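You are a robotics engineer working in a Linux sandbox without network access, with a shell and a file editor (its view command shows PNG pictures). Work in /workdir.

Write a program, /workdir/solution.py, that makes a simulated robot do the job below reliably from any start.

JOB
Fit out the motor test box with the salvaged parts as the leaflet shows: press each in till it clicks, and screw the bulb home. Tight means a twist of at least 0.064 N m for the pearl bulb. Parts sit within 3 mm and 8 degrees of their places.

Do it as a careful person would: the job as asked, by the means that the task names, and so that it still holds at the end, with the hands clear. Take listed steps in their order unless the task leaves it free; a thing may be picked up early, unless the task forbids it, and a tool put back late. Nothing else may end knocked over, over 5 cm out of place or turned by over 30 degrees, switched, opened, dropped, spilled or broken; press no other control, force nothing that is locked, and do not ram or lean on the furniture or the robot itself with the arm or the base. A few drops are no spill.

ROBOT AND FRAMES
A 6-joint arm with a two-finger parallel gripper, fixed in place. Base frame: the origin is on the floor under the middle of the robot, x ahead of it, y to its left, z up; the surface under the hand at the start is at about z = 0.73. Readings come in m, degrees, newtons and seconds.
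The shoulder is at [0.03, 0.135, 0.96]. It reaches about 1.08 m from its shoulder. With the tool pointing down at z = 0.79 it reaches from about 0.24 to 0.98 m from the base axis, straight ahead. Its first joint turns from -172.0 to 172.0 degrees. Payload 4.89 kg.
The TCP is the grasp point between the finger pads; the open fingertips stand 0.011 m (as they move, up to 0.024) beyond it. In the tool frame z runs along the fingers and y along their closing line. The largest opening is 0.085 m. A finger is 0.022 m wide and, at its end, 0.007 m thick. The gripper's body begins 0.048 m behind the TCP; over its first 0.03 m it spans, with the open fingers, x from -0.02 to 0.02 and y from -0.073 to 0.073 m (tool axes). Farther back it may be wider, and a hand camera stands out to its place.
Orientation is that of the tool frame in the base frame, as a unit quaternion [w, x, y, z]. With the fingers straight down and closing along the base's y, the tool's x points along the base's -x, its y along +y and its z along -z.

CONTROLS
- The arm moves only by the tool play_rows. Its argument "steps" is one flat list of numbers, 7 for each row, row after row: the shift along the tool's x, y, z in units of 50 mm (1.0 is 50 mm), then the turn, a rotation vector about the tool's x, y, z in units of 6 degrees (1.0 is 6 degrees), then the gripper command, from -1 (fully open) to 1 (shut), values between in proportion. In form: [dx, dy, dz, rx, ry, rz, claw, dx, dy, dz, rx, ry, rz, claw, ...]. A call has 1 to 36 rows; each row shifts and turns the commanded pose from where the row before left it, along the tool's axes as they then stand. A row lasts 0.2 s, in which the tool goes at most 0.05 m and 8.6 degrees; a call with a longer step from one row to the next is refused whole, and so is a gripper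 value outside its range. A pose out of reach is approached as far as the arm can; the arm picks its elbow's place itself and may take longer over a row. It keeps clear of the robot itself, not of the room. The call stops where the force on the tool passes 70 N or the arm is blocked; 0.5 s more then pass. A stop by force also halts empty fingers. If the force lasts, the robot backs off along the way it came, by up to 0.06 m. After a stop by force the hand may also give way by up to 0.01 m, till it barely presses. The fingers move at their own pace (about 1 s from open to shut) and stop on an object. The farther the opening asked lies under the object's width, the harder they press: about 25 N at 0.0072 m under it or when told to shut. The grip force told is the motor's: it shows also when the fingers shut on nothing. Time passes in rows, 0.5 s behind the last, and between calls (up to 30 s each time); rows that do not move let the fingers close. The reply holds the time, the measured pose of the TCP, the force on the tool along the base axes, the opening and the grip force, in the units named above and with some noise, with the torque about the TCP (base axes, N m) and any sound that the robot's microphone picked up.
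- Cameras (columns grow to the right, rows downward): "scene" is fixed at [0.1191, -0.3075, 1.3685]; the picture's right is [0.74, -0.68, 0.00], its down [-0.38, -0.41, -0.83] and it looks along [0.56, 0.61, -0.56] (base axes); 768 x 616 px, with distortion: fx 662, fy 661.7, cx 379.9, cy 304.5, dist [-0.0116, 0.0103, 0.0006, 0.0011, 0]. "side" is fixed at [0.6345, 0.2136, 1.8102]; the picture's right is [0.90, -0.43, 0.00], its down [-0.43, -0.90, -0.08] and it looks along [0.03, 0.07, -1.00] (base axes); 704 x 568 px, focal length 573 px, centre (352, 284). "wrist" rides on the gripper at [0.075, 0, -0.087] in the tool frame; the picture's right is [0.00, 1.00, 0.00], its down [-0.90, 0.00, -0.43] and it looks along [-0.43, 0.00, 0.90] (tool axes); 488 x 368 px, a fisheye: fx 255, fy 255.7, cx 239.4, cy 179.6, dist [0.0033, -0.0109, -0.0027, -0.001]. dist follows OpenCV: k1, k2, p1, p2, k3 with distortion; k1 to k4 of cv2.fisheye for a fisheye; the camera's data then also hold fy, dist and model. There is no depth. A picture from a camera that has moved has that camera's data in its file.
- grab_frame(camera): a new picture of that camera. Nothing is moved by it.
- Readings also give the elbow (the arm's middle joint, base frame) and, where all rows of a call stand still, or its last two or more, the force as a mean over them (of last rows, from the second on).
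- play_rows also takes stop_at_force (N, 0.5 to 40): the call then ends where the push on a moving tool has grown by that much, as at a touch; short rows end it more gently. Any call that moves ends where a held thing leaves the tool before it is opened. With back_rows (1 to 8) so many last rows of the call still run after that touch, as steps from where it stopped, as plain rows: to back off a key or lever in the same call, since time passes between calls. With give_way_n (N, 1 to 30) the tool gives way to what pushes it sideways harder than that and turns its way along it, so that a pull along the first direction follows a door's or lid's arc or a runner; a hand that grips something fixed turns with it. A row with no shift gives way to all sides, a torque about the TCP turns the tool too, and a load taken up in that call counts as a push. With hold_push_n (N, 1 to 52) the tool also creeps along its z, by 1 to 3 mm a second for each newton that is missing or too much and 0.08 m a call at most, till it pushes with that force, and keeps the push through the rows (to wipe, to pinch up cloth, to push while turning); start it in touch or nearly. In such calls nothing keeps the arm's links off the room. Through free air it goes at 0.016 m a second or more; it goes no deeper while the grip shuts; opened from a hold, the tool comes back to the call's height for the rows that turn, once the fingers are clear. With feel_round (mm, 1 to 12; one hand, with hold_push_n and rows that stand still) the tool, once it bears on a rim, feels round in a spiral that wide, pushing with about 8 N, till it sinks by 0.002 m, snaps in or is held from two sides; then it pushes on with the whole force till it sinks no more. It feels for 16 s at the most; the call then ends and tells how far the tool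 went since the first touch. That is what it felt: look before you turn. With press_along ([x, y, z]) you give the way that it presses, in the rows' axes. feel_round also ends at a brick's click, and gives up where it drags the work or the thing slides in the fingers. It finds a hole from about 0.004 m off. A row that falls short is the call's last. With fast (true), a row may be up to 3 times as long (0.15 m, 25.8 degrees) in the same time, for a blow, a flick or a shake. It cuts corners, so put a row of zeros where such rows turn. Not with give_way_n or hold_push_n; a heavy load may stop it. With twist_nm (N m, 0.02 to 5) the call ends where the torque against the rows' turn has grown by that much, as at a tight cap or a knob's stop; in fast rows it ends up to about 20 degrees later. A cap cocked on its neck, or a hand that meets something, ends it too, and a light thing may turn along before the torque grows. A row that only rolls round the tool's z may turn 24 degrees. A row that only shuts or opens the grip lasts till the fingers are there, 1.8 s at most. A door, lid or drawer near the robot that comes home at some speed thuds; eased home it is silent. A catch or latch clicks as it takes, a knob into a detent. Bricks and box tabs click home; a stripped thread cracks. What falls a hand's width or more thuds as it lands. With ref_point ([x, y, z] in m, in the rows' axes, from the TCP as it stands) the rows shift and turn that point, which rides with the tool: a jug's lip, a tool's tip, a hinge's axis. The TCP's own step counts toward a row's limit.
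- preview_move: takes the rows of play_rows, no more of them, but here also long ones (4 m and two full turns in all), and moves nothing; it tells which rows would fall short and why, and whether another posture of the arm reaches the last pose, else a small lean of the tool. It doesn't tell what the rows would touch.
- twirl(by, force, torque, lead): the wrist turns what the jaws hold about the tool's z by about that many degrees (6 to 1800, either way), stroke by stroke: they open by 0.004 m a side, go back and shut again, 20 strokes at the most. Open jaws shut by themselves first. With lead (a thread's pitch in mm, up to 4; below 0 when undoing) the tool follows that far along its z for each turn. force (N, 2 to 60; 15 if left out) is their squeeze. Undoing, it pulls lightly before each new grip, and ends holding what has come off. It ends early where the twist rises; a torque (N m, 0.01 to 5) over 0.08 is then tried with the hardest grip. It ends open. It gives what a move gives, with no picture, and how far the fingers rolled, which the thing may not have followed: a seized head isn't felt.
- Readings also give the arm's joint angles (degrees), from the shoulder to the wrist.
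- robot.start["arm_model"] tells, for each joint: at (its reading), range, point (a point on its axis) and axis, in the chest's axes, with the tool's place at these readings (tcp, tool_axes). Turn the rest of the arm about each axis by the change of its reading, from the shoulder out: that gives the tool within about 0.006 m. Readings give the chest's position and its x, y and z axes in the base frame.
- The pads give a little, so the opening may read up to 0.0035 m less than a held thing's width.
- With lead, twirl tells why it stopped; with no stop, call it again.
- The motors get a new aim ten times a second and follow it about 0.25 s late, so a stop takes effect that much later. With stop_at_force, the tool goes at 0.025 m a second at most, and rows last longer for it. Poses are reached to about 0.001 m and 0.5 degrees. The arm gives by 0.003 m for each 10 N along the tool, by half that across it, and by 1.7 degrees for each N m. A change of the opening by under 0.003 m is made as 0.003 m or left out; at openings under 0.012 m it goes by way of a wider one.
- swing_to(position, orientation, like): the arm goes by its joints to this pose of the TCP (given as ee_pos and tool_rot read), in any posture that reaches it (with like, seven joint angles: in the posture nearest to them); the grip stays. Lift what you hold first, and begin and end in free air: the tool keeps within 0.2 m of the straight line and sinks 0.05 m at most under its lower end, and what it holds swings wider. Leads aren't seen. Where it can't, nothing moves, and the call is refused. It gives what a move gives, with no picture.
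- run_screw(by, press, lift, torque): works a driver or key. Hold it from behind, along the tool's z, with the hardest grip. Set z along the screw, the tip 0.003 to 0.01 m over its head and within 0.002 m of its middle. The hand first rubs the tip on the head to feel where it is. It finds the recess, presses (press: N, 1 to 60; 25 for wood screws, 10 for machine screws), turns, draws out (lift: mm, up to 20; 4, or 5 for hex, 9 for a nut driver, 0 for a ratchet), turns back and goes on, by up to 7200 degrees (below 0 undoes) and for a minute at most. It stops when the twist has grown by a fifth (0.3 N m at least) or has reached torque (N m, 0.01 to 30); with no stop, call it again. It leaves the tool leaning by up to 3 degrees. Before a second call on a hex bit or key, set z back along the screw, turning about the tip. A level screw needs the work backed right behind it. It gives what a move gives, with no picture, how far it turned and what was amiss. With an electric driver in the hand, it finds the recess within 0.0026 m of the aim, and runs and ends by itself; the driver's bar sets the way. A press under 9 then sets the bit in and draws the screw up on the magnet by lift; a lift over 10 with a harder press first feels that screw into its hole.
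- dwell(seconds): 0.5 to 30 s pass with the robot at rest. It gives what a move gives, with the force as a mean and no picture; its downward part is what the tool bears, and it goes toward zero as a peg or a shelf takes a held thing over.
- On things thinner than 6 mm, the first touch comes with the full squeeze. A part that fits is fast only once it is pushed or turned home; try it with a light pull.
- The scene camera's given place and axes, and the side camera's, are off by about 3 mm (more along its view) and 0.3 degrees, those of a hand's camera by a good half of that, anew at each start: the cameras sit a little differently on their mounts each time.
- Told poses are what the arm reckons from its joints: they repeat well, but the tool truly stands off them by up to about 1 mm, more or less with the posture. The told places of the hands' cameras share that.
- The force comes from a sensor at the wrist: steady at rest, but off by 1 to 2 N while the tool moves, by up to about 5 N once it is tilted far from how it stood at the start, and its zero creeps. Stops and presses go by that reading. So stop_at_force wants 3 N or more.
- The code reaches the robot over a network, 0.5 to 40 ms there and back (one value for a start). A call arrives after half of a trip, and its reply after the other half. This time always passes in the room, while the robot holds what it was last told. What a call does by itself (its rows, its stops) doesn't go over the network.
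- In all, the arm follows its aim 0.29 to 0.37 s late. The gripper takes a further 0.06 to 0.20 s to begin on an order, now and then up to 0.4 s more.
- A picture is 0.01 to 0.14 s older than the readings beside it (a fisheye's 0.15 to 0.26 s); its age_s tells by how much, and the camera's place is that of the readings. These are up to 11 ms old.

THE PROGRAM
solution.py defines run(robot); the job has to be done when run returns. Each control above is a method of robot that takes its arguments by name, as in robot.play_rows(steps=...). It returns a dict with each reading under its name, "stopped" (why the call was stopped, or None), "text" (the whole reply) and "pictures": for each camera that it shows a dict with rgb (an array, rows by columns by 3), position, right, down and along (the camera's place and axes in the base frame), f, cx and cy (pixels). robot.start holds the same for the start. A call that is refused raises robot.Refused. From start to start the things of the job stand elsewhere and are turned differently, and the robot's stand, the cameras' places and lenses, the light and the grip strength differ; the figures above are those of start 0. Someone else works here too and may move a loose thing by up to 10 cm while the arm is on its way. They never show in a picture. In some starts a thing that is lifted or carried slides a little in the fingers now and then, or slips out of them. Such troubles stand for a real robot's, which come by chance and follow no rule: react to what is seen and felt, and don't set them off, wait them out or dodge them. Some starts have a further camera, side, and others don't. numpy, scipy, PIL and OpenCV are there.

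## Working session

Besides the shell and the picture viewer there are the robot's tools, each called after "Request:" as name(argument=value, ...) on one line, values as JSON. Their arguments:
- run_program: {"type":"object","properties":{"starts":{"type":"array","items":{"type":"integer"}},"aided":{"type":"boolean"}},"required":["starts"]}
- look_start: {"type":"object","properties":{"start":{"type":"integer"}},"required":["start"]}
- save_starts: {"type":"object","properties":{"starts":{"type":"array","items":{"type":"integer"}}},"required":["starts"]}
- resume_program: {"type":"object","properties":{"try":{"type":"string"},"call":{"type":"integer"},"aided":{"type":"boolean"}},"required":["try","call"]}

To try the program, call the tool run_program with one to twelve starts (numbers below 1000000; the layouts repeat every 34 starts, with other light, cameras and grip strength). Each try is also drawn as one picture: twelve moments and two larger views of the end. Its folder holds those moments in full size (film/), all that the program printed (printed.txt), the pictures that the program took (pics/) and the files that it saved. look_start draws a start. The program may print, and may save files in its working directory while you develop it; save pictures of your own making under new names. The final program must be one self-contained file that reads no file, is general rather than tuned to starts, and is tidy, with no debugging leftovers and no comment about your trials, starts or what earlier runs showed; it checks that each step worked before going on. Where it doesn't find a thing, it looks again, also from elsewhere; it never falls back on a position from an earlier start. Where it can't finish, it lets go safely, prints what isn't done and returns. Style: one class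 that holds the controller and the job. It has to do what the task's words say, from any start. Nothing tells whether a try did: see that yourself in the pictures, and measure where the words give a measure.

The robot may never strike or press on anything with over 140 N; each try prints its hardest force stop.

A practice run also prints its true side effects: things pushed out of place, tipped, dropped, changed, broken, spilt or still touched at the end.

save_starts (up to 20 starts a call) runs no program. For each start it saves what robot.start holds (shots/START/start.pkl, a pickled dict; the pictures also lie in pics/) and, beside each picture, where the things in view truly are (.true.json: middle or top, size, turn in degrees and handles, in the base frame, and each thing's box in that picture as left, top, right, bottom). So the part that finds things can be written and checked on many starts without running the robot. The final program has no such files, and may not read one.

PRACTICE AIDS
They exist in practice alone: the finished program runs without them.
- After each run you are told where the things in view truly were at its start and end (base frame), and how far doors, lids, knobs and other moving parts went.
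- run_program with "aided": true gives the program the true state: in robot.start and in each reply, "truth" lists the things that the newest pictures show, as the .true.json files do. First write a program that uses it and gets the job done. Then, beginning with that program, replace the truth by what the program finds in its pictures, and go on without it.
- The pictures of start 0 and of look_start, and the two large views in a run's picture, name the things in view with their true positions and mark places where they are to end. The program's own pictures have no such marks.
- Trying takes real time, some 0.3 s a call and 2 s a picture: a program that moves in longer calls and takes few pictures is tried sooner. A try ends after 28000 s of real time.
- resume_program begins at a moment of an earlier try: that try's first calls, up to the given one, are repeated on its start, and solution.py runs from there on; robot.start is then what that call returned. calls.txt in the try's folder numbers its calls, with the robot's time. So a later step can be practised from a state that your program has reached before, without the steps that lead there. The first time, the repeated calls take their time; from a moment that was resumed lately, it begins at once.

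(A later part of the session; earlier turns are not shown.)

View /tmp/a.png

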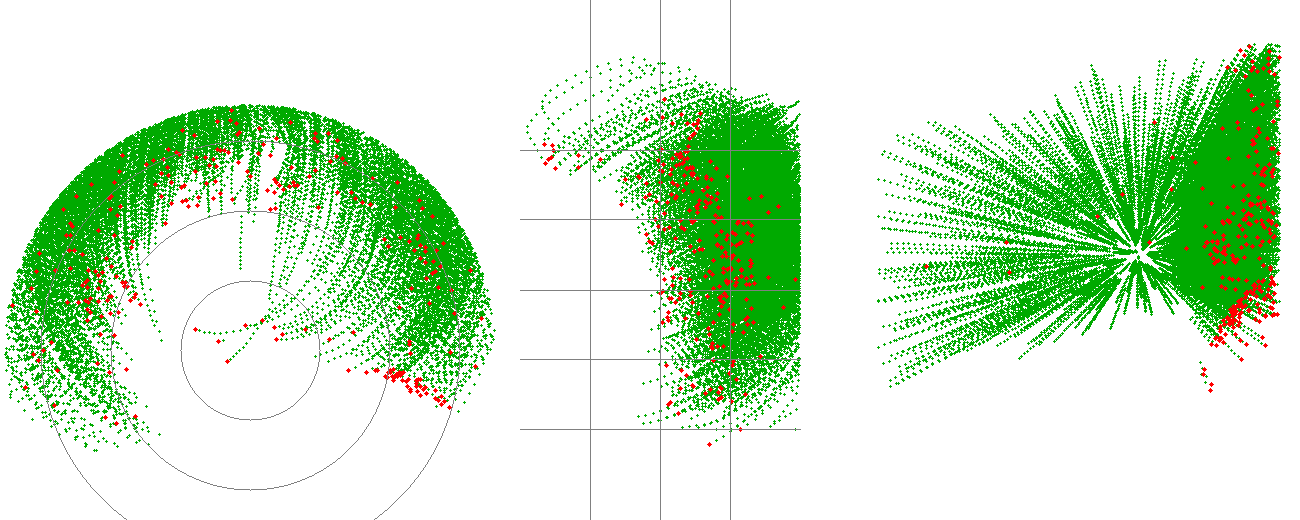

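```bash
cd /workdir && wc -l src/*.py && cat src/10_geometry.py && cat dev/t52.py
```

```text
  248 src/10_geometry.py
   88 src/20_things.py
  159 src/30_camera.py
  447 src/40_parts.py
  103 src/50_paths.py
  258 src/60_grasps.py
  213 src/70_control.py
  406 src/80_job.py
 1922 total
"""Fit out the motor test box: plug in the salvaged parts in the leaflet's order, screw in the bulb.

Poses are 4 x 4 matrices and lengths are metres; the tables of dimensions are in millimetres.
"""
from collections import namedtuple
from functools import lru_cache
from itertools import product
from types import SimpleNamespace

import cv2
import numpy as np
from scipy.linalg import block_diag
from scipy.ndimage import uniform_filter
from scipy.optimize import least_squares
from scipy.spatial.transform import Rotation

MM = 0.001
UP = np.array([0.0, 0.0, 1.0])


# ---------------------------------------------------------------- poses and solids

Solid = namedtuple("Solid", "pose half form colour rounding", defaults=("dark", 0.0))


def frame(at=(0, 0, 0), turn=(0, 0, 0)):
    """Pose, or stack of poses, from places and rotation vectors in degrees."""
    at, turn = np.broadcast_arrays(np.asarray(at, float), np.asarray(turn, float))
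    pose = np.zeros(at.shape[:-1] + (4, 4))
    pose[..., :3, :3] = Rotation.from_rotvec(np.radians(turn)).as_matrix()
    pose[..., :3, 3] = at
    pose[..., 3, 3] = 1
    return pose


def about(axis, degrees):
    """Turn, or stack of turns, about the axis "x", "y" or "z"."""
    return frame(turn=np.multiply.outer(degrees, np.eye(3)["xyz".index(axis)]))


def turn_of(pose):
    return Rotation.from_matrix(pose[..., :3, :3]).as_rotvec(degrees=True)


def angle_between(first, second):
    trace = (first[..., :3, :3] * second[..., :3, :3]).sum((-1, -2))
    return np.degrees(np.arccos(np.clip((trace - 1) / 2, -1, 1)))


def inverse(pose):
    return np.linalg.inv(pose)


def shifted(pose, by):
    """The pose moved along the axes of the base."""
    return frame(by) @ pose


def carry(pose, points):
    """Points given in a frame, or in each of a stack of frames, in the frame's parent."""
    return points @ np.swapaxes(pose[..., :3, :3], -1, -2) + pose[..., None, :3, 3]


def length(vectors):
    return np.sqrt(np.einsum("...i,...i", vectors, vectors))


def unit(vectors):
    return vectors / np.maximum(length(vectors), 1e-12)[..., None]


def lattice(*axes):
    """All combinations of the given values, one to a row."""
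    return np.stack(np.meshgrid(*axes, indexing="ij"), -1).reshape(-1, len(axes))


def block(x, y, deep, wide, foot, top, form="box", colour="dark", rounding=0.0):
    """Upright box, rod or ball from millimetres."""
    return Solid(frame(np.array([x, y, (foot + top) / 2]) * MM),
                 np.array([deep, wide, top - foot]) * MM / 2, form, colour, rounding * MM)


def placed(pose, solids):
    return [solid._replace(pose=pose @ solid.pose) for solid in solids]


def distance(solid, points):
    """Signed distance of points from a solid."""
    local = np.abs((points - solid.pose[:3, 3]) @ solid.pose[:3, :3])
    if solid.form == "ball":
        return length(local) - solid.half[0]
    if solid.form == "rod":
        local[..., 0], local[..., 1] = np.hypot(local[..., 0], local[..., 1]), 0
    local -= solid.half
    deepest = np.maximum(np.maximum(local[..., 0], local[..., 1]), local[..., 2])
    return length(np.maximum(local, 0)) + np.minimum(deepest, 0)


def gaps(points, solids, limit=0.03):
    """Distance of each point from the nearest solid, cut off at the limit."""
    flat = points.reshape(-1, 3)
    x, y, z = np.ascontiguousarray(flat.T)
    least = np.full(len(flat), float(limit))
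    low, high = flat.min(0, initial=np.inf), flat.max(0, initial=-np.inf)
    for solid in solids:
        reach = np.abs(solid.pose[:3, :3]) @ solid.half + limit
        start, end = solid.pose[:3, 3] - reach, solid.pose[:3, 3] + reach
        if (start < high).all() and (end > low).all():
            near = np.flatnonzero((z < end[2]) & (y > start[1]) & (y < end[1])
                                  & (x > start[0]) & (x < end[0]))
            least[near] = np.minimum(least[near], distance(solid, flat[near]))
    return least.reshape(points.shape[:-1])


def ray_depth(solid, origin, rays):
    """How far unit rays go until they meet a solid; infinite where they miss it."""
    start = (origin - solid.pose[:3, 3]) @ solid.pose[:3, :3]
    way = solid.pose[:3, :3].T @ rays.T + 1e-12
    curved = {"box": 0, "rod": 2, "ball": 3}[solid.form]
    enter, leave = np.zeros(len(rays)), np.full(len(rays), np.inf)
    if curved:
        a, b = (way[:curved] ** 2).sum(0), start[:curved] @ way[:curved]
        root = np.sqrt(np.maximum(b * b - a * (start[:curved] @ start[:curved] - solid.half[0] ** 2), 0))
        enter, leave = np.maximum((-b - root) / a, 0), (-b + root) / a
    for axis in range(curved, 3):
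        middle, span = -start[axis] / way[axis], solid.half[axis] / np.abs(way[axis])
        enter, leave = np.maximum(enter, middle - span), np.minimum(leave, middle + span)
    return np.where(enter < leave, enter, np.inf)


def cast(solids, origin, rays):
    """Depth and index of the first solid along each unit ray."""
    flat = rays.reshape(-1, 3)
    depth, index = np.full(len(flat), np.inf), np.full(len(flat), -1)
    for number, solid in enumerate(solids):
        offset = solid.pose[:3, 3] - origin
        tangent = offset @ offset - solid.half @ solid.half
        near = np.flatnonzero(flat @ offset > (np.sqrt(tangent) if tangent > 0 else -np.inf))
        if len(near):
            found = ray_depth(solid, origin, flat[near])
            closer = found < depth[near]
            depth[near[closer]], index[near[closer]] = found[closer], number
    return depth.reshape(rays.shape[:-1]), index.reshape(rays.shape[:-1])


def skin(solid, spacing):
    """Points spread over the surface of a solid."""
    counts = np.maximum(np.ceil(2 * solid.half / spacing - 1e-6), 1 if solid.form == "box" else 2)
    points = lattice(*[np.linspace(-1, 1, int(count) + 1) for count in counts])
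    points = points[np.abs(points).max(1) > 0.999]
    curved = {"box": 0, "rod": 2, "ball": 3}[solid.form]
    if curved:
        points[:, :curved] = unit(points[:, :curved]) * np.abs(points[:, :curved]).max(1)[:, None]
    return carry(solid.pose, points * solid.half)


# ---------------------------------------------------------------- arm and hand

SHOULDER = np.array([0.06, 0.0, 0.96])
UPPER_ARM, FOREARM, WRIST_ASIDE, WRIST_AHEAD, TOOL_LENGTH = 0.425, 0.392, 0.134, 0.1, 0.242
JOINT_RANGE = np.radians([(-165, 165), (-90, 105), (16, 150), (-60, 235), (22, 158), (-168, 168)])
FULL_OPENING = 0.085
PAD_WIDTH, PAD_LENGTH = 0.022, 0.0375
DOWN = about("y", 180)
CAMERA_MOUNT = frame((0.075, 0, -0.087)) @ about("y", -25.55) @ about("z", 90)


def arm_joints(tool):
    """Joint angles, elbow up, for a tool pose or a stack of them."""
    along = tool[..., :3, 2]
    wrist = tool[..., :3, 3] - TOOL_LENGTH * along - SHOULDER
    radius = np.maximum(length(wrist[..., :2]), WRIST_ASIDE)
    pan = np.arctan2(wrist[..., 1], wrist[..., 0]) - np.arcsin(WRIST_ASIDE / radius)
    out = np.stack([np.cos(pan), np.sin(pan), 0 * pan], -1)
    aside = np.cross(UP, out)
    link = unit(np.cross(along, aside))
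    end = wrist - WRIST_AHEAD * link
    ahead, height = (end * out).sum(-1), end[..., 2]
    bend = np.arccos(np.clip((ahead ** 2 + height ** 2 - UPPER_ARM ** 2 - FOREARM ** 2)
                             / (2 * UPPER_ARM * FOREARM), -1, 1))
    lift = np.arctan2(ahead, height) - np.arctan2(FOREARM * np.sin(bend), UPPER_ARM + FOREARM * np.cos(bend))
    pitch = lift + bend + np.arctan2(link[..., 2], (link * out).sum(-1))
    swing = np.arccos(np.clip((along * aside).sum(-1), -1, 1))
    roll = np.arctan2((link * tool[..., :3, 1]).sum(-1), -(link * tool[..., :3, 0]).sum(-1))
    return np.stack([pan, lift, bend, pitch, swing, roll], -1)


def arm_pose(joints):
    """Tool poses, and the middles of balls that enclose forearm and wrist, for rows of joint angles."""
    pan, lift, bend, pitch, swing, roll = joints.T[..., None]
    out = np.hstack([np.cos(pan), np.sin(pan), 0 * pan])
    aside = np.cross(UP, out)
    elbow = SHOULDER + UPPER_ARM * (np.sin(lift) * out + np.cos(lift) * UP)
    end = elbow + FOREARM * (np.sin(lift + bend) * out + np.cos(lift + bend) * UP)
    link = np.cos(pitch - lift - bend) * out + np.sin(pitch - lift - bend) * UP
    wrist = end + WRIST_ASIDE * aside + WRIST_AHEAD * link
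    along = np.cos(swing) * aside + np.sin(swing) * np.cross(aside, link)
    across = np.cross(along, link)
    tool = frame(wrist + TOOL_LENGTH * along)
    tool[:, :3, :3] = np.stack([-np.cos(roll) * link - np.sin(roll) * across,
                                np.sin(roll) * link - np.cos(roll) * across, along], -1)
    balls = ([end + share * (elbow - end) for share in (0.15, 0.3, 0.45, 0.6, 0.8, 1)]
             + [end + step * aside for step in (-0.025, 0.01, 0.05, 0.09)]
             + [wrist - step * link for step in (0.145, 0.1, 0.05)]
             + [wrist + step * along for step in (-0.025, 0.01, 0.05, 0.09)])
    return tool, np.stack(balls, 1)


def reachable(tool):
    joints = arm_joints(tool)
    return ((joints > JOINT_RANGE[:, 0]) & (joints < JOINT_RANGE[:, 1])).all(-1)


def tip_reach(opening):
    """How far the fingertips stand beyond the TCP; they swing on links."""
    return np.sqrt(0.0575 ** 2 - (opening / 2 - 0.0057) ** 2) - 0.033


@lru_cache(maxsize=None)
def hand_solids(opening_mm):
    """The gripper in the tool frame: the two pads, their backs, the links, the body, the camera."""
    def link(start, end, deep, thick):
        (y0, z0), (y1, z1) = start, end
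        pose = frame(np.array([0, y0 + y1, z0 + z1]) * MM / 2, (np.degrees(np.arctan2(y0 - y1, z1 - z0)), 0, 0))
        return Solid(pose, np.array([deep, thick, np.hypot(y1 - y0, z1 - z0) + thick]) * MM / 2, "box")

    face, tip = opening_mm / 2, tip_reach(opening_mm * MM) / MM
    crank = 0.68 - 0.8 * opening_mm / 85
    inner, outer = (face + 7.5, tip - 44.5), (face + 25.5, tip - 51)
    knee = (30.6 + 31.7 * np.cos(crank), -83.5 + 31.7 * np.sin(crank))
    finger = [block(0, face + 3.75, 22, 7.5, tip - 37.5, tip),
              block(0, face + 10, 18, 7, tip - 40, tip - 6),
              link(inner, outer, 28, 13), link((13.2, -77.5), inner, 39, 12),
              link(knee, outer, 28, 12), link((30.6, -83.5), knee, 28, 16)]
    pairs = [solid for pair in zip(finger, placed(about("z", 180), finger)) for solid in pair]
    return pairs + [block(0, 0, 60, 76, -92, -60), block(0, 0, 82, 82, -150, -85, "rod"),
                    block(-45, 0, 24, 36, -135, -88), block(55, 0, 40, 22, -130, -98),
                    *placed(CAMERA_MOUNT, [block(0, 0, 44, 28, -26, -1)])]


@lru_cache(maxsize=None)
def hand_points(opening_mm):
    """Surface points of the fingers, and of the rest of the hand."""
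    solids = hand_solids(opening_mm)
    return (np.vstack([skin(solid, 0.0076) for solid in solids[:4]]),
            np.vstack([skin(solid, 0.02) for solid in solids[4:]]))


from load import *
import re,collections
D=pickle.load(open('runs/044_start135/prev.pkl','rb'))
good,bad=[],[]
for js,r in D:
    if 'in reach' in r: good+=list(js[10:]); continue
    m=re.search(r'\(row (\d+): ([^;]*);',r); n=int(m[1])
    if 'body' in m[2]: good+=list(js[10:n]); bad.append(js[n])
good,bad=np.array(good),np.array(bad)
if __name__=='__main__':
    print(collections.Counter((re.findall(r'\(row \d+: ([^;]*);',r)+[r[:40]])[0] for _,r in D)); print([r for _,r in D if 'body' in r][:1])
    im=np.full((520,1300,3),255,np.uint8)
    for J,col,rad in((good,(0,170,0),1),(bad,(0,0,255),2)):
        for b,j in zip(arm_pose(J)[1],np.degrees(J)):
            pts=b[6:]; p=pts[length(pts-(0,0,.85)).argmin()]
            cv2.circle(im,(int(250-p[1]*700),int(350-p[0]*700)),rad,col,-1) if length(p[:2])<.35 else 0
            cv2.circle(im,(int(520+length(p[:2])*700),int(500-(p[2]-.7)*700)),rad,col,-1) if length(p[:2])<.4 else 0
            cv2.circle(im,(int(830+j[2]*3),int(420-j[3]*1.6)),rad,col,-1)
    for r in(.1,.2,.3): cv2.circle(im,(250,350),int(r*700),(128,)*3); cv2.line(im,(int(520+r*700),0),(int(520+r*700),520),(128,)*3)
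    for z in(.8,.9,1,1.1,1.2): cv2.line(im,(520,int(500-(z-.7)*700)),(800,int(500-(z-.7)*700)),(128,)*3)
    cv2.imwrite('/tmp/a.png',im)
```

```bash
cd /workdir && cat src/50_paths.py src/60_grasps.py
```

```text
# ---------------------------------------------------------------- paths and viewpoints

ROW_SHIFT, ROW_TURN = 0.045, 8.0
ARM_RADIUS = 0.066
CORNERS = {form: skin(Solid(frame(), np.ones(3), form), 2) for form in ("box", "rod", "ball")}
# The space over the table that a loose part may take up, wherever someone has put it.
PART_LAYER = Solid(frame(TABLE_HEIGHT * UP), np.array([3, 3, 0.088]), "box")


def corners_of(solids):
    return np.vstack([carry(solid.pose, CORNERS[solid.form] * solid.half) for solid in solids])


def clearance(tools, opening, solids, load=None, limit=0.03):
    """Least gap between the solids and the hand, the arm or the load's points, for each tool pose."""
    fingers, rest = hand_points(round(opening / MM))
    fine = fingers if load is None else np.vstack([fingers, load])
    balls = arm_pose(arm_joints(tools))[1]
    return np.min([gaps(carry(tools, fine), solids, limit).min(1),
                   gaps(carry(inverse(tools), corners_of(solids)), hand_solids(round(opening / MM)), limit).min(1),
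                   gaps(carry(tools, rest), solids, limit + 0.002).min(1) - 0.002,
                   gaps(balls, solids, limit + ARM_RADIUS).min(1) - ARM_RADIUS], 0)


def headroom(tools, opening):
    """How far the empty hand is above the layer of the loose parts, for each tool pose."""
    return clearance(tools, opening, [PART_LAYER], limit=1)


def straight(start, goal, shift=ROW_SHIFT):
    """Evenly spaced poses on the straight line to the goal."""
    way, turn = goal[:3, 3] - start[:3, 3], turn_of(inverse(start) @ goal)
    count = int(max(length(way) / shift, length(turn) / ROW_TURN)) + 1
    shares = np.arange(1, count + 1)[:, None] / count
    return frame(shares * way) @ start @ frame(turn=shares * turn)


def by_joints(start, goal, pace=1.0):
    """Poses to the goal with all joints turning evenly, spaced by a share of the longest row."""
    first, last = arm_joints(start), arm_joints(goal)
    shares = np.linspace(0, 1, 41)
    dense = arm_pose(first + shares[:, None] * (last - first))[0]
    rows = np.maximum(length(np.diff(dense[:, :3, 3], axis=0)) / ROW_SHIFT,
                      angle_between(dense[:-1], dense[1:]) / ROW_TURN)
    progress = np.r_[0, np.cumsum(rows + 1e-9)] / pace
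    shares = np.interp(np.linspace(0, progress[-1], int(progress[-1]) + 2)[1:], progress, shares)
    return arm_pose(first + shares[:, None] * (last - first))[0]


def travel_time(start, goals):
    turns = np.degrees(np.abs(arm_joints(goals)[..., 5] - arm_joints(start)[..., 5]))
    return 0.2 * np.maximum(length(goals[..., :3, 3] - start[..., :3, 3]) / ROW_SHIFT,
                            np.maximum(angle_between(start, goals), turns - 30) / ROW_TURN)


def raised(tool, height, inward=0.0):
    """The pose lifted to a height and drawn towards the robot, as far as the reach demands."""
    tool = shifted(tool, UP * max(height - tool[2, 3], 0))
    home = unit((SHOULDER - tool[:3, 3]) * (1, 1, 0))
    choices = shifted(tool, np.outer(inward + np.arange(0, 0.2, 0.005), home))
    return choices[(arm_joints(choices)[:, 2] > np.radians(12)).argmax()]


def route(start, goal, opening, solids, load):
    """Stations of the lowest roomy way to the goal, or else of the freest one; None if all are blocked.

    A load is carried low, so that it cannot fall far; the empty hand crosses above all loose parts.
    """
    ends = np.array([start, goal])
    room = min(0.016, clearance(ends, opening, solids, load).min() - 0.002)
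    base = max(ends[:, 2, 3].min(), (ends[:, 2, 3] - headroom(ends, opening)).max() if load is None else 0)
    best, best_gap = None, min(room, 0.004)
    for back, inward, rise in product((0, 0.05), (0, 0.1), (0, 0.03, 0.06, 0.09, 0.12, 0.16, 0.22)):
        first, last = ends @ frame(-back * UP)
        crossing = raised(first, base + rise, inward), raised(last, base + rise, inward)
        if load is None and headroom(by_joints(*crossing), opening).min() < -0.001:
            continue
        stations = [start]
        for pose in (first, raised(first, base + rise), *crossing, raised(last, base + rise), last, goal):
            if not np.allclose(pose, stations[-1], atol=1e-5):
                stations.append(pose)
        way = np.vstack([[start]] + [by_joints(*leg, 0.4) for leg in zip(stations, stations[1:])])
        gap = clearance(way, opening, solids, load).min()
        if gap > room:
            return stations[1:]
        if gap > best_gap:
            best, best_gap = stations[1:], gap
    return best


def viewpoints(target):
    """Tool poses from which the hand camera has the target in the open part of its picture."""
    turns = (about("z", np.arange(0, 360, 22.5))[:, None] @ about("y", [-42, -32, -18, 0, 15]) @ DOWN)
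    rays = unit(np.array([(0, -0.35, 1), (0, 0, 1), (0, 0.25, 1), (0.45, -0.15, 1), (-0.45, -0.15, 1)]))
    spots = carry(CAMERA_MOUNT, np.vstack([rays * far for far in (0.12, 0.15, 0.19, 0.25)]))
    return (frame(target) @ turns.reshape(-1, 1, 4, 4) @ frame(-spots)).reshape(-1, 4, 4)


def share_in_sight(points, eyes, solids):
    """Share of the points that is in sight from each of the eyes."""
    return np.mean([cast(solids, point, unit(eyes - point))[0] > length(eyes - point) for point in points], 0)


# ---------------------------------------------------------------- grasps

HOVER = 0.04
LEAST_GAP = 0.001
FINGER_PLAY = 0.006
MOST_LEAN = 70


def rounded_skin(solid, spacing):
    """Points spread over a solid's surface, with its edges rounded off."""
    points = skin(solid._replace(pose=frame()), spacing)
    core = np.clip(points, solid.rounding - solid.half, solid.half - solid.rounding)
    if solid.form != "box":
        core[:, :2] = unit(points[:, :2]) * np.minimum(length(points[:, :2]), solid.half[0] - solid.rounding)[:, None]
    return carry(solid.pose, core + unit(points - core) * solid.rounding)


def pad_contacts(points, tips):
    """For pads that come along y with their tips at the given (x, z): the y at which each one stops, and
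    the middle and the radius of the patch that it touches."""
    points = points[points[:, 1] > points[:, 1].max() - 0.0045]
    aside, beyond = np.abs(points[:, 0] - tips[:, :1]), points[:, 2] - tips[:, 1:]
    stop = np.where((aside < PAD_WIDTH / 2 + 0.002) & (beyond < 0.002), points[:, 1], 0).max(1)
    touch = ((aside < PAD_WIDTH / 2 - 0.001) & (beyond < -0.001) & (beyond > -PAD_LENGTH)
             & (points[:, 1] > stop[:, None] - 0.0003))
    count = touch.sum(1) + 1e-9
    middle = touch @ points / count[:, None]
    spread = np.sqrt(np.abs(touch @ length(points) ** 2 / count - length(middle) ** 2))
    return stop, middle, spread * (count > 5)


@lru_cache(maxsize=2)
def grasps_of(name):
    """All ways to hold a part: the tool in the part's frame, the width, and how good each is for carrying
    and for pressing the part in."""
    kind, rows = KINDS[name], []
    surface = np.vstack([rounded_skin(solid, 0.0013) for solid in kind.bulk])
    tips = lattice(np.arange(-15, 16, 2.5), np.arange(-6, 23, 2)) * MM
    sides = [(frame(), about("z", np.arange(0, 360, 15 if kind.round else 180)))]
    if not kind.round:
        sides.append((about("z", 90), about("z", [0, 180])))
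    if not kind.screws:
        sides += [(about("x", way), about("z", [0])) for way in (-90, 90)]
    for (side, copies), lean in product(sides, np.arange(-180, 180, 7.5)):
        centred = frame(kind.middle) @ side @ DOWN @ about("y", lean)
        points = carry(inverse(centred), surface)
        (left, left_at, left_spread), (right, right_at, right_spread) = (
            pad_contacts(points * (1, way, 1), tips) for way in (1, -1))
        width, spread = left + right, np.minimum(left_spread, right_spread)
        contact = (left_at + right_at * (1, -1, 1)) / 2
        held_at = carry(centred, contact)
        shallow = np.maximum(1 - (tips[:, 1] - contact[:, 2]) / 0.006, 0)
        carrying = (np.tanh(spread / 0.005) - 8 * length(contact[:, ::2] - tips + (0, 0.012)) - 0.7 * shallow
                    - 8 * length(held_at - kind.middle) - 0.3 * abs(centred[2, 1]))
        pressing = carrying + 50 * spread - 50 * length(held_at[:, :2]) - 8 * held_at[:, 2]
        tools = centred @ frame(np.column_stack([tips[:, 0], (left - right) / 2, tips[:, 1] - tip_reach(width)]))
        good = ((spread > 0.002) & (length((left_at - right_at)[:, ::2]) < 0.002)
                & (tips[:, 1] - points[:, 2].min() < 0.05))
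        rows += [(copy @ tools[good], width[good], carrying[good], pressing[good]) for copy in copies]
    tools, width, carrying, pressing = map(np.concatenate, zip(*rows))
    return SimpleNamespace(tools=np.float32(tools), width=np.round(width, 3), carrying=carrying, pressing=pressing)


def above(tools, height):
    """The poses moved upwards, but at right angles to the closing line, so that the fingers slide off a part."""
    closing = tools[..., :3, 1]
    return shifted(tools, height * unit(UP - closing * closing[..., 2:]))


def tightness(gap):
    return np.where(gap > LEAST_GAP, 0.8 * np.exp(-np.abs(gap) / 0.0015), np.inf)


def station(name, pose, solids, role="table", among=True):
    """A pose of a part, with a first and hopeful rating of each grasp there."""
    grasps = grasps_of(name)
    lean = np.degrees(np.arccos(np.clip(-grasps.tools[:, :3, 2] @ pose[2, :3], -1, 1)))
    gap, stretch = np.zeros((2, len(lean)))
    some = np.flatnonzero(among & (lean < MOST_LEAN) & (np.abs(grasps.tools[:, :3, 1] @ pose[2, :3]) < 0.75))
    tools = pose @ grasps.tools[some]
    stretch[some] = np.maximum(1 - np.degrees(arm_joints(tools)[:, 2]) / 32, 0)
    gap[some] = reachable(tools) * 0.008
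    for pieces, margin in ((slice(0, 2), 0), (slice(-3, None), 0.003)):
        for width in np.unique(grasps.width[gap > LEAST_GAP]):
            some = (gap > LEAST_GAP) & (grasps.width == width)
            corners = carry(pose @ grasps.tools[some], corners_of(hand_solids(round(width / MM))[pieces]))
            gap[some] = np.minimum(gap[some], gaps(corners, solids, 0.012).min(1) - margin)
    cost = 0.1 * lean / 45 + 0.1 * (lean / 45) ** 3 + 0.6 * stretch
    return SimpleNamespace(name=name, pose=pose, solids=solids, role=role, cost=np.float32(cost),
                           ease=np.float32(-cost - tightness(gap)), checked=gap <= LEAST_GAP)


def check_grasps(place, numbers):
    """Rate some grasps at a station in full: hand and arm, shut and open, and on the way in and out."""
    grasps = grasps_of(place.name)
    numbers = numbers[~place.checked[numbers]]
    place.checked[numbers] = True
    for width in np.unique(grasps.width[numbers]):
        for play, height in ((FINGER_PLAY, 0), (0, 0), (FINGER_PLAY, 0.015), (FINGER_PLAY, HOVER)):
            some = numbers[(grasps.width[numbers] == width) & np.isfinite(place.ease[numbers])]
            if len(some):
                tools = above(place.pose @ grasps.tools[some], height)
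                gap = clearance(tools, width + play, place.solids, limit=0.008) * reachable(tools)
                place.ease[some] = np.minimum(place.ease[some], -place.cost[some] - tightness(gap))


def transfer(source, target):
    """The best grasp that takes a part from one station to another, or None."""
    grasps = grasps_of(source.name)
    while True:
        worth = (grasps.pressing if target.role == "socket" else grasps.carrying) + source.ease + target.ease
        best = worth.argmax()
        if not np.isfinite(worth[best]):
            return None
        if source.checked[best] and target.checked[best]:
            return SimpleNamespace(worth=worth[best], grasp=grasps.tools[best], width=grasps.width[best],
                                   source=source, target=target)
        numbers = np.flatnonzero(np.isfinite(worth) & ~(source.checked & target.checked))
        numbers = numbers[np.argsort(-worth[numbers])[:40]]
        check_grasps(source, numbers)
        check_grasps(target, numbers[np.isfinite(source.ease[numbers])])


def best_transfer(source, targets):
    return max(filter(None, (transfer(source, target) for target in targets)),
               key=lambda move: move.worth, default=None)


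def socket_poses(name):
    """The poses of a part that is home in each of its sockets; for the bulb, where its thread begins."""
    if KINDS[name].screws:
        return [frame(np.array([*LAMP_SOCKET, LAMP_SOCKET_TOP - 14]) * MM)]
    return [frame((x * MM, y * MM, SOCKET_TOP * MM - PIN_LENGTH)) for kind, x, y, _ in SOCKETS if kind == name]


def holder_poses(name):
    """The poses of a part that stands in each of its holders on the board."""
    foot = 12 if KINDS[name].screws else 14
    return [frame(np.array([x, y, foot]) * MM, (0, 0, turn)) for kind, x, y, _, _, turn in HOLDERS if kind == name]


def resting_poses(kind, step=60):
    """The ways in which a part rests firmly on a flat top."""
    if kind.round:
        turns = about("x", 90 - 14 * kind.screws) @ about("z", [0] if kind.screws else np.arange(0, 360, step))
    elif kind.label:
        turns = np.vstack([[frame()], about("x", 90) @ about("z", [0, 90, 180, 270])])
    else:
        side, end = (98, 103) if len(kind.body) > 1 else (90, 90)
        turns = np.vstack([about("x", [-side, side]), about("y", [-end, end])])
    poses = turns @ frame(-kind.middle)
    return shifted(poses, -np.outer(carry(poses, kind.points)[..., 2].min(1), UP))


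def free_spots(board, solids):
    """A few roomy places on the table round the board."""
    spots = carry(board, np.vstack([lattice([-0.225], np.arange(-0.36, 0.37, 0.06), [0]),
                                    lattice(np.arange(-0.14, 0.1, 0.06), [0.4], [0])]))
    room = gaps(spots + 0.02 * UP, [solid for solid in solids if solid.half.max() < 0.3], 0.14)
    worth = np.where(room > 0.05, room - 0.4 * np.abs(length(spots - SHOULDER) - 0.66), -np.inf)
    chosen = []
    while len(chosen) < 3 and np.isfinite(worth.max()):
        chosen.append(spots[worth.argmax()])
        worth[length(spots - chosen[-1]) < 0.15] = -np.inf
    return chosen


def table_moves(source, board):
    """Moves that lay a part down on the table, where it is easier to take."""
    rests = resting_poses(KINDS[source.name])
    rests = rests[np.argsort(-rests[:, 2, :3] @ source.pose[2, :3])]
    for spot, rest, spin in product(free_spots(board, source.solids), rests, (180, 135, 225, 90, 270, 45, 315, 0)):
        heading = np.degrees(np.arctan2(spot[1], spot[0]) - np.arctan2(rest[1, 2], rest[0, 2]))
        pose = frame(spot, (0, 0, heading + spin)) @ rest
        if move := transfer(source, station(source.name, pose, source.solids, among=np.isfinite(source.ease))):
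            yield move


def source_station(name, pose, solids):
    """The station at which a part can be taken, if need be by fingers that turn it a little as they shut; or None."""
    middle = middle_of(KINDS[name], pose)
    axes = np.vstack([pose[:3, :3].T, -pose[:3, :3].T])
    for turn in np.vstack([(0, 0, 0), 13 * axes, 26 * axes]):
        source = station(name, frame(middle, turn) @ shifted(pose, -middle), solids)
        if transfer(source, source):
            return source
    return None


def nudges(kind, pose, way, solids):
    """Strokes of the shut fingertips that move a part one way: a push up to where its middle is, a drag on its top."""
    points, middle = carry(pose, kind.points), middle_of(kind, pose)
    top = points[length((points - middle)[:, :2]) < PAD_WIDTH / 2, 2].max() - middle[2]
    leans = frame(turn=[(0, 0, 0), (20, 0, 0), (-20, 0, 0), (0, 20, 0), (0, -20, 0)])
    spins = about("z", np.degrees(np.arctan2(way[1], way[0])) + np.arange(0, 360, 90))
    tools = (spins[:, None] @ leans @ DOWN @ frame(-tip_reach(0) * UP)).reshape(-1, 4, 4)
    behind = lattice(np.arange(0.015, 0.056, 0.004), (0, -0.0045, 0.0045), np.linspace(-0.001, top - 0.005, 4))
    for drags, places in ((False, behind), (True, np.array([(0, 0, top)]))):
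        starts = (frame(middle + places @ [-way, np.cross(UP, way), UP])[:, None] @ tools).reshape(-1, 4, 4)
        back, _, height = places.repeat(len(tools), 0).T
        strokes = np.outer(np.clip(back, 0.022, 0.034), way)
        good = drags | (np.abs(clearance(starts, 0, placed(pose, kind.bulk)) - 0.003) < 0.002)
        for share, rise in ((0, 0), (1, 0), (0.5, 0), (0, HOVER / 2)):
            if good.any():
                moved = shifted(starts[good], share * strokes[good] + rise * UP)
                good[good] = clearance(moved, 0, solids, limit=0.003) * reachable(moved) > LEAST_GAP
        if good.any():
            best = np.where(good, (height / top + starts[:, 2, 2]).round(2), np.inf).argmin()
            yield SimpleNamespace(start=starts[best], by=strokes[best], height=height[best] / top, drags=drags)


def plan_nudge(kind, pose, solids, tried):
    """The stroke that gets a part to the most room, without rolling it over an edge; or None."""
    middle, floors = middle_of(kind, pose), [solid for solid in solids if solid.half.max() > 0.05]
    ways = about("z", np.arange(0, 360, 15))[:, :3, 0]
    room = gaps(carry(pose, kind.points) + np.multiply.outer((0.006, 0.012, 0.018), ways)[:, :, None], solids)
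    falls = [cast(floors, middle + 0.026 * way, -UP)[0] > cast(floors, middle, -UP)[0] + 0.003 for way in ways]
    worth = (room.mean(2) + room.min(2).clip(max=0)).mean(0) / MM - 30 * kind.round * np.array(falls)
    strokes = []
    for number in np.argsort(-worth)[:6]:
        for stroke in nudges(kind, pose, ways[number], solids):
            repeats = sum(length(stroke.start[:3, 3] + stroke.by - tool[:3, 3]) < 0.008 for tool in tried)
            strokes.append((worth[number] - 1.5 * stroke.height ** 2 - 3 * repeats, stroke))
    return max(strokes, key=lambda rated: rated[0])[1] if strokes else None


def shun(place, tools):
    """Rate those grasps at a station lower that come near the given tool poses."""
    for tool in tools:
        grasps, grasp = grasps_of(place.name).tools, inverse(place.pose) @ tool
        apart = np.hypot(length(grasps[:, :3, 3] - grasp[:3, 3]) / 0.02, angle_between(grasps, grasp) / 25)
        place.cost += 0.35 * np.exp(-apart ** 2)
        place.ease -= 0.35 * np.exp(-apart ** 2)


def plan_move(name, pose, socket, board, solids, direct, tried):
    """The next move of a part: into its socket, or to a place from which it gets there better; or None.

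    Tool poses that have been tried before are avoided where there is a choice.
    """
    kind = KINDS[name]
    source = source_station(name, pose, solids)
    if source is None:
        return None
    spins = range(0, 360, 360 if kind.label else 45 if kind.screws else 180)
    goals = [station(name, socket @ about("z", spin), solids, "socket") for spin in spins]
    for place in (source, *goals):
        shun(place, tried)
    best = best_transfer(source, goals) if direct and np.allclose(source.pose, pose) else None
    enough, moves = -0.5, table_moves(source, board)
    while not (best and best.worth > enough) and (move := next(moves, None)):
        onward = best_transfer(station(name, move.target.pose, solids), goals)
        move.worth = min(move.worth, onward.worth) - 0.4 if onward else move.worth - 3 - tilt_of(move.target.pose) / 90
        best = move if best is None or move.worth > best.worth else best
        enough -= 0.07
    return best
```

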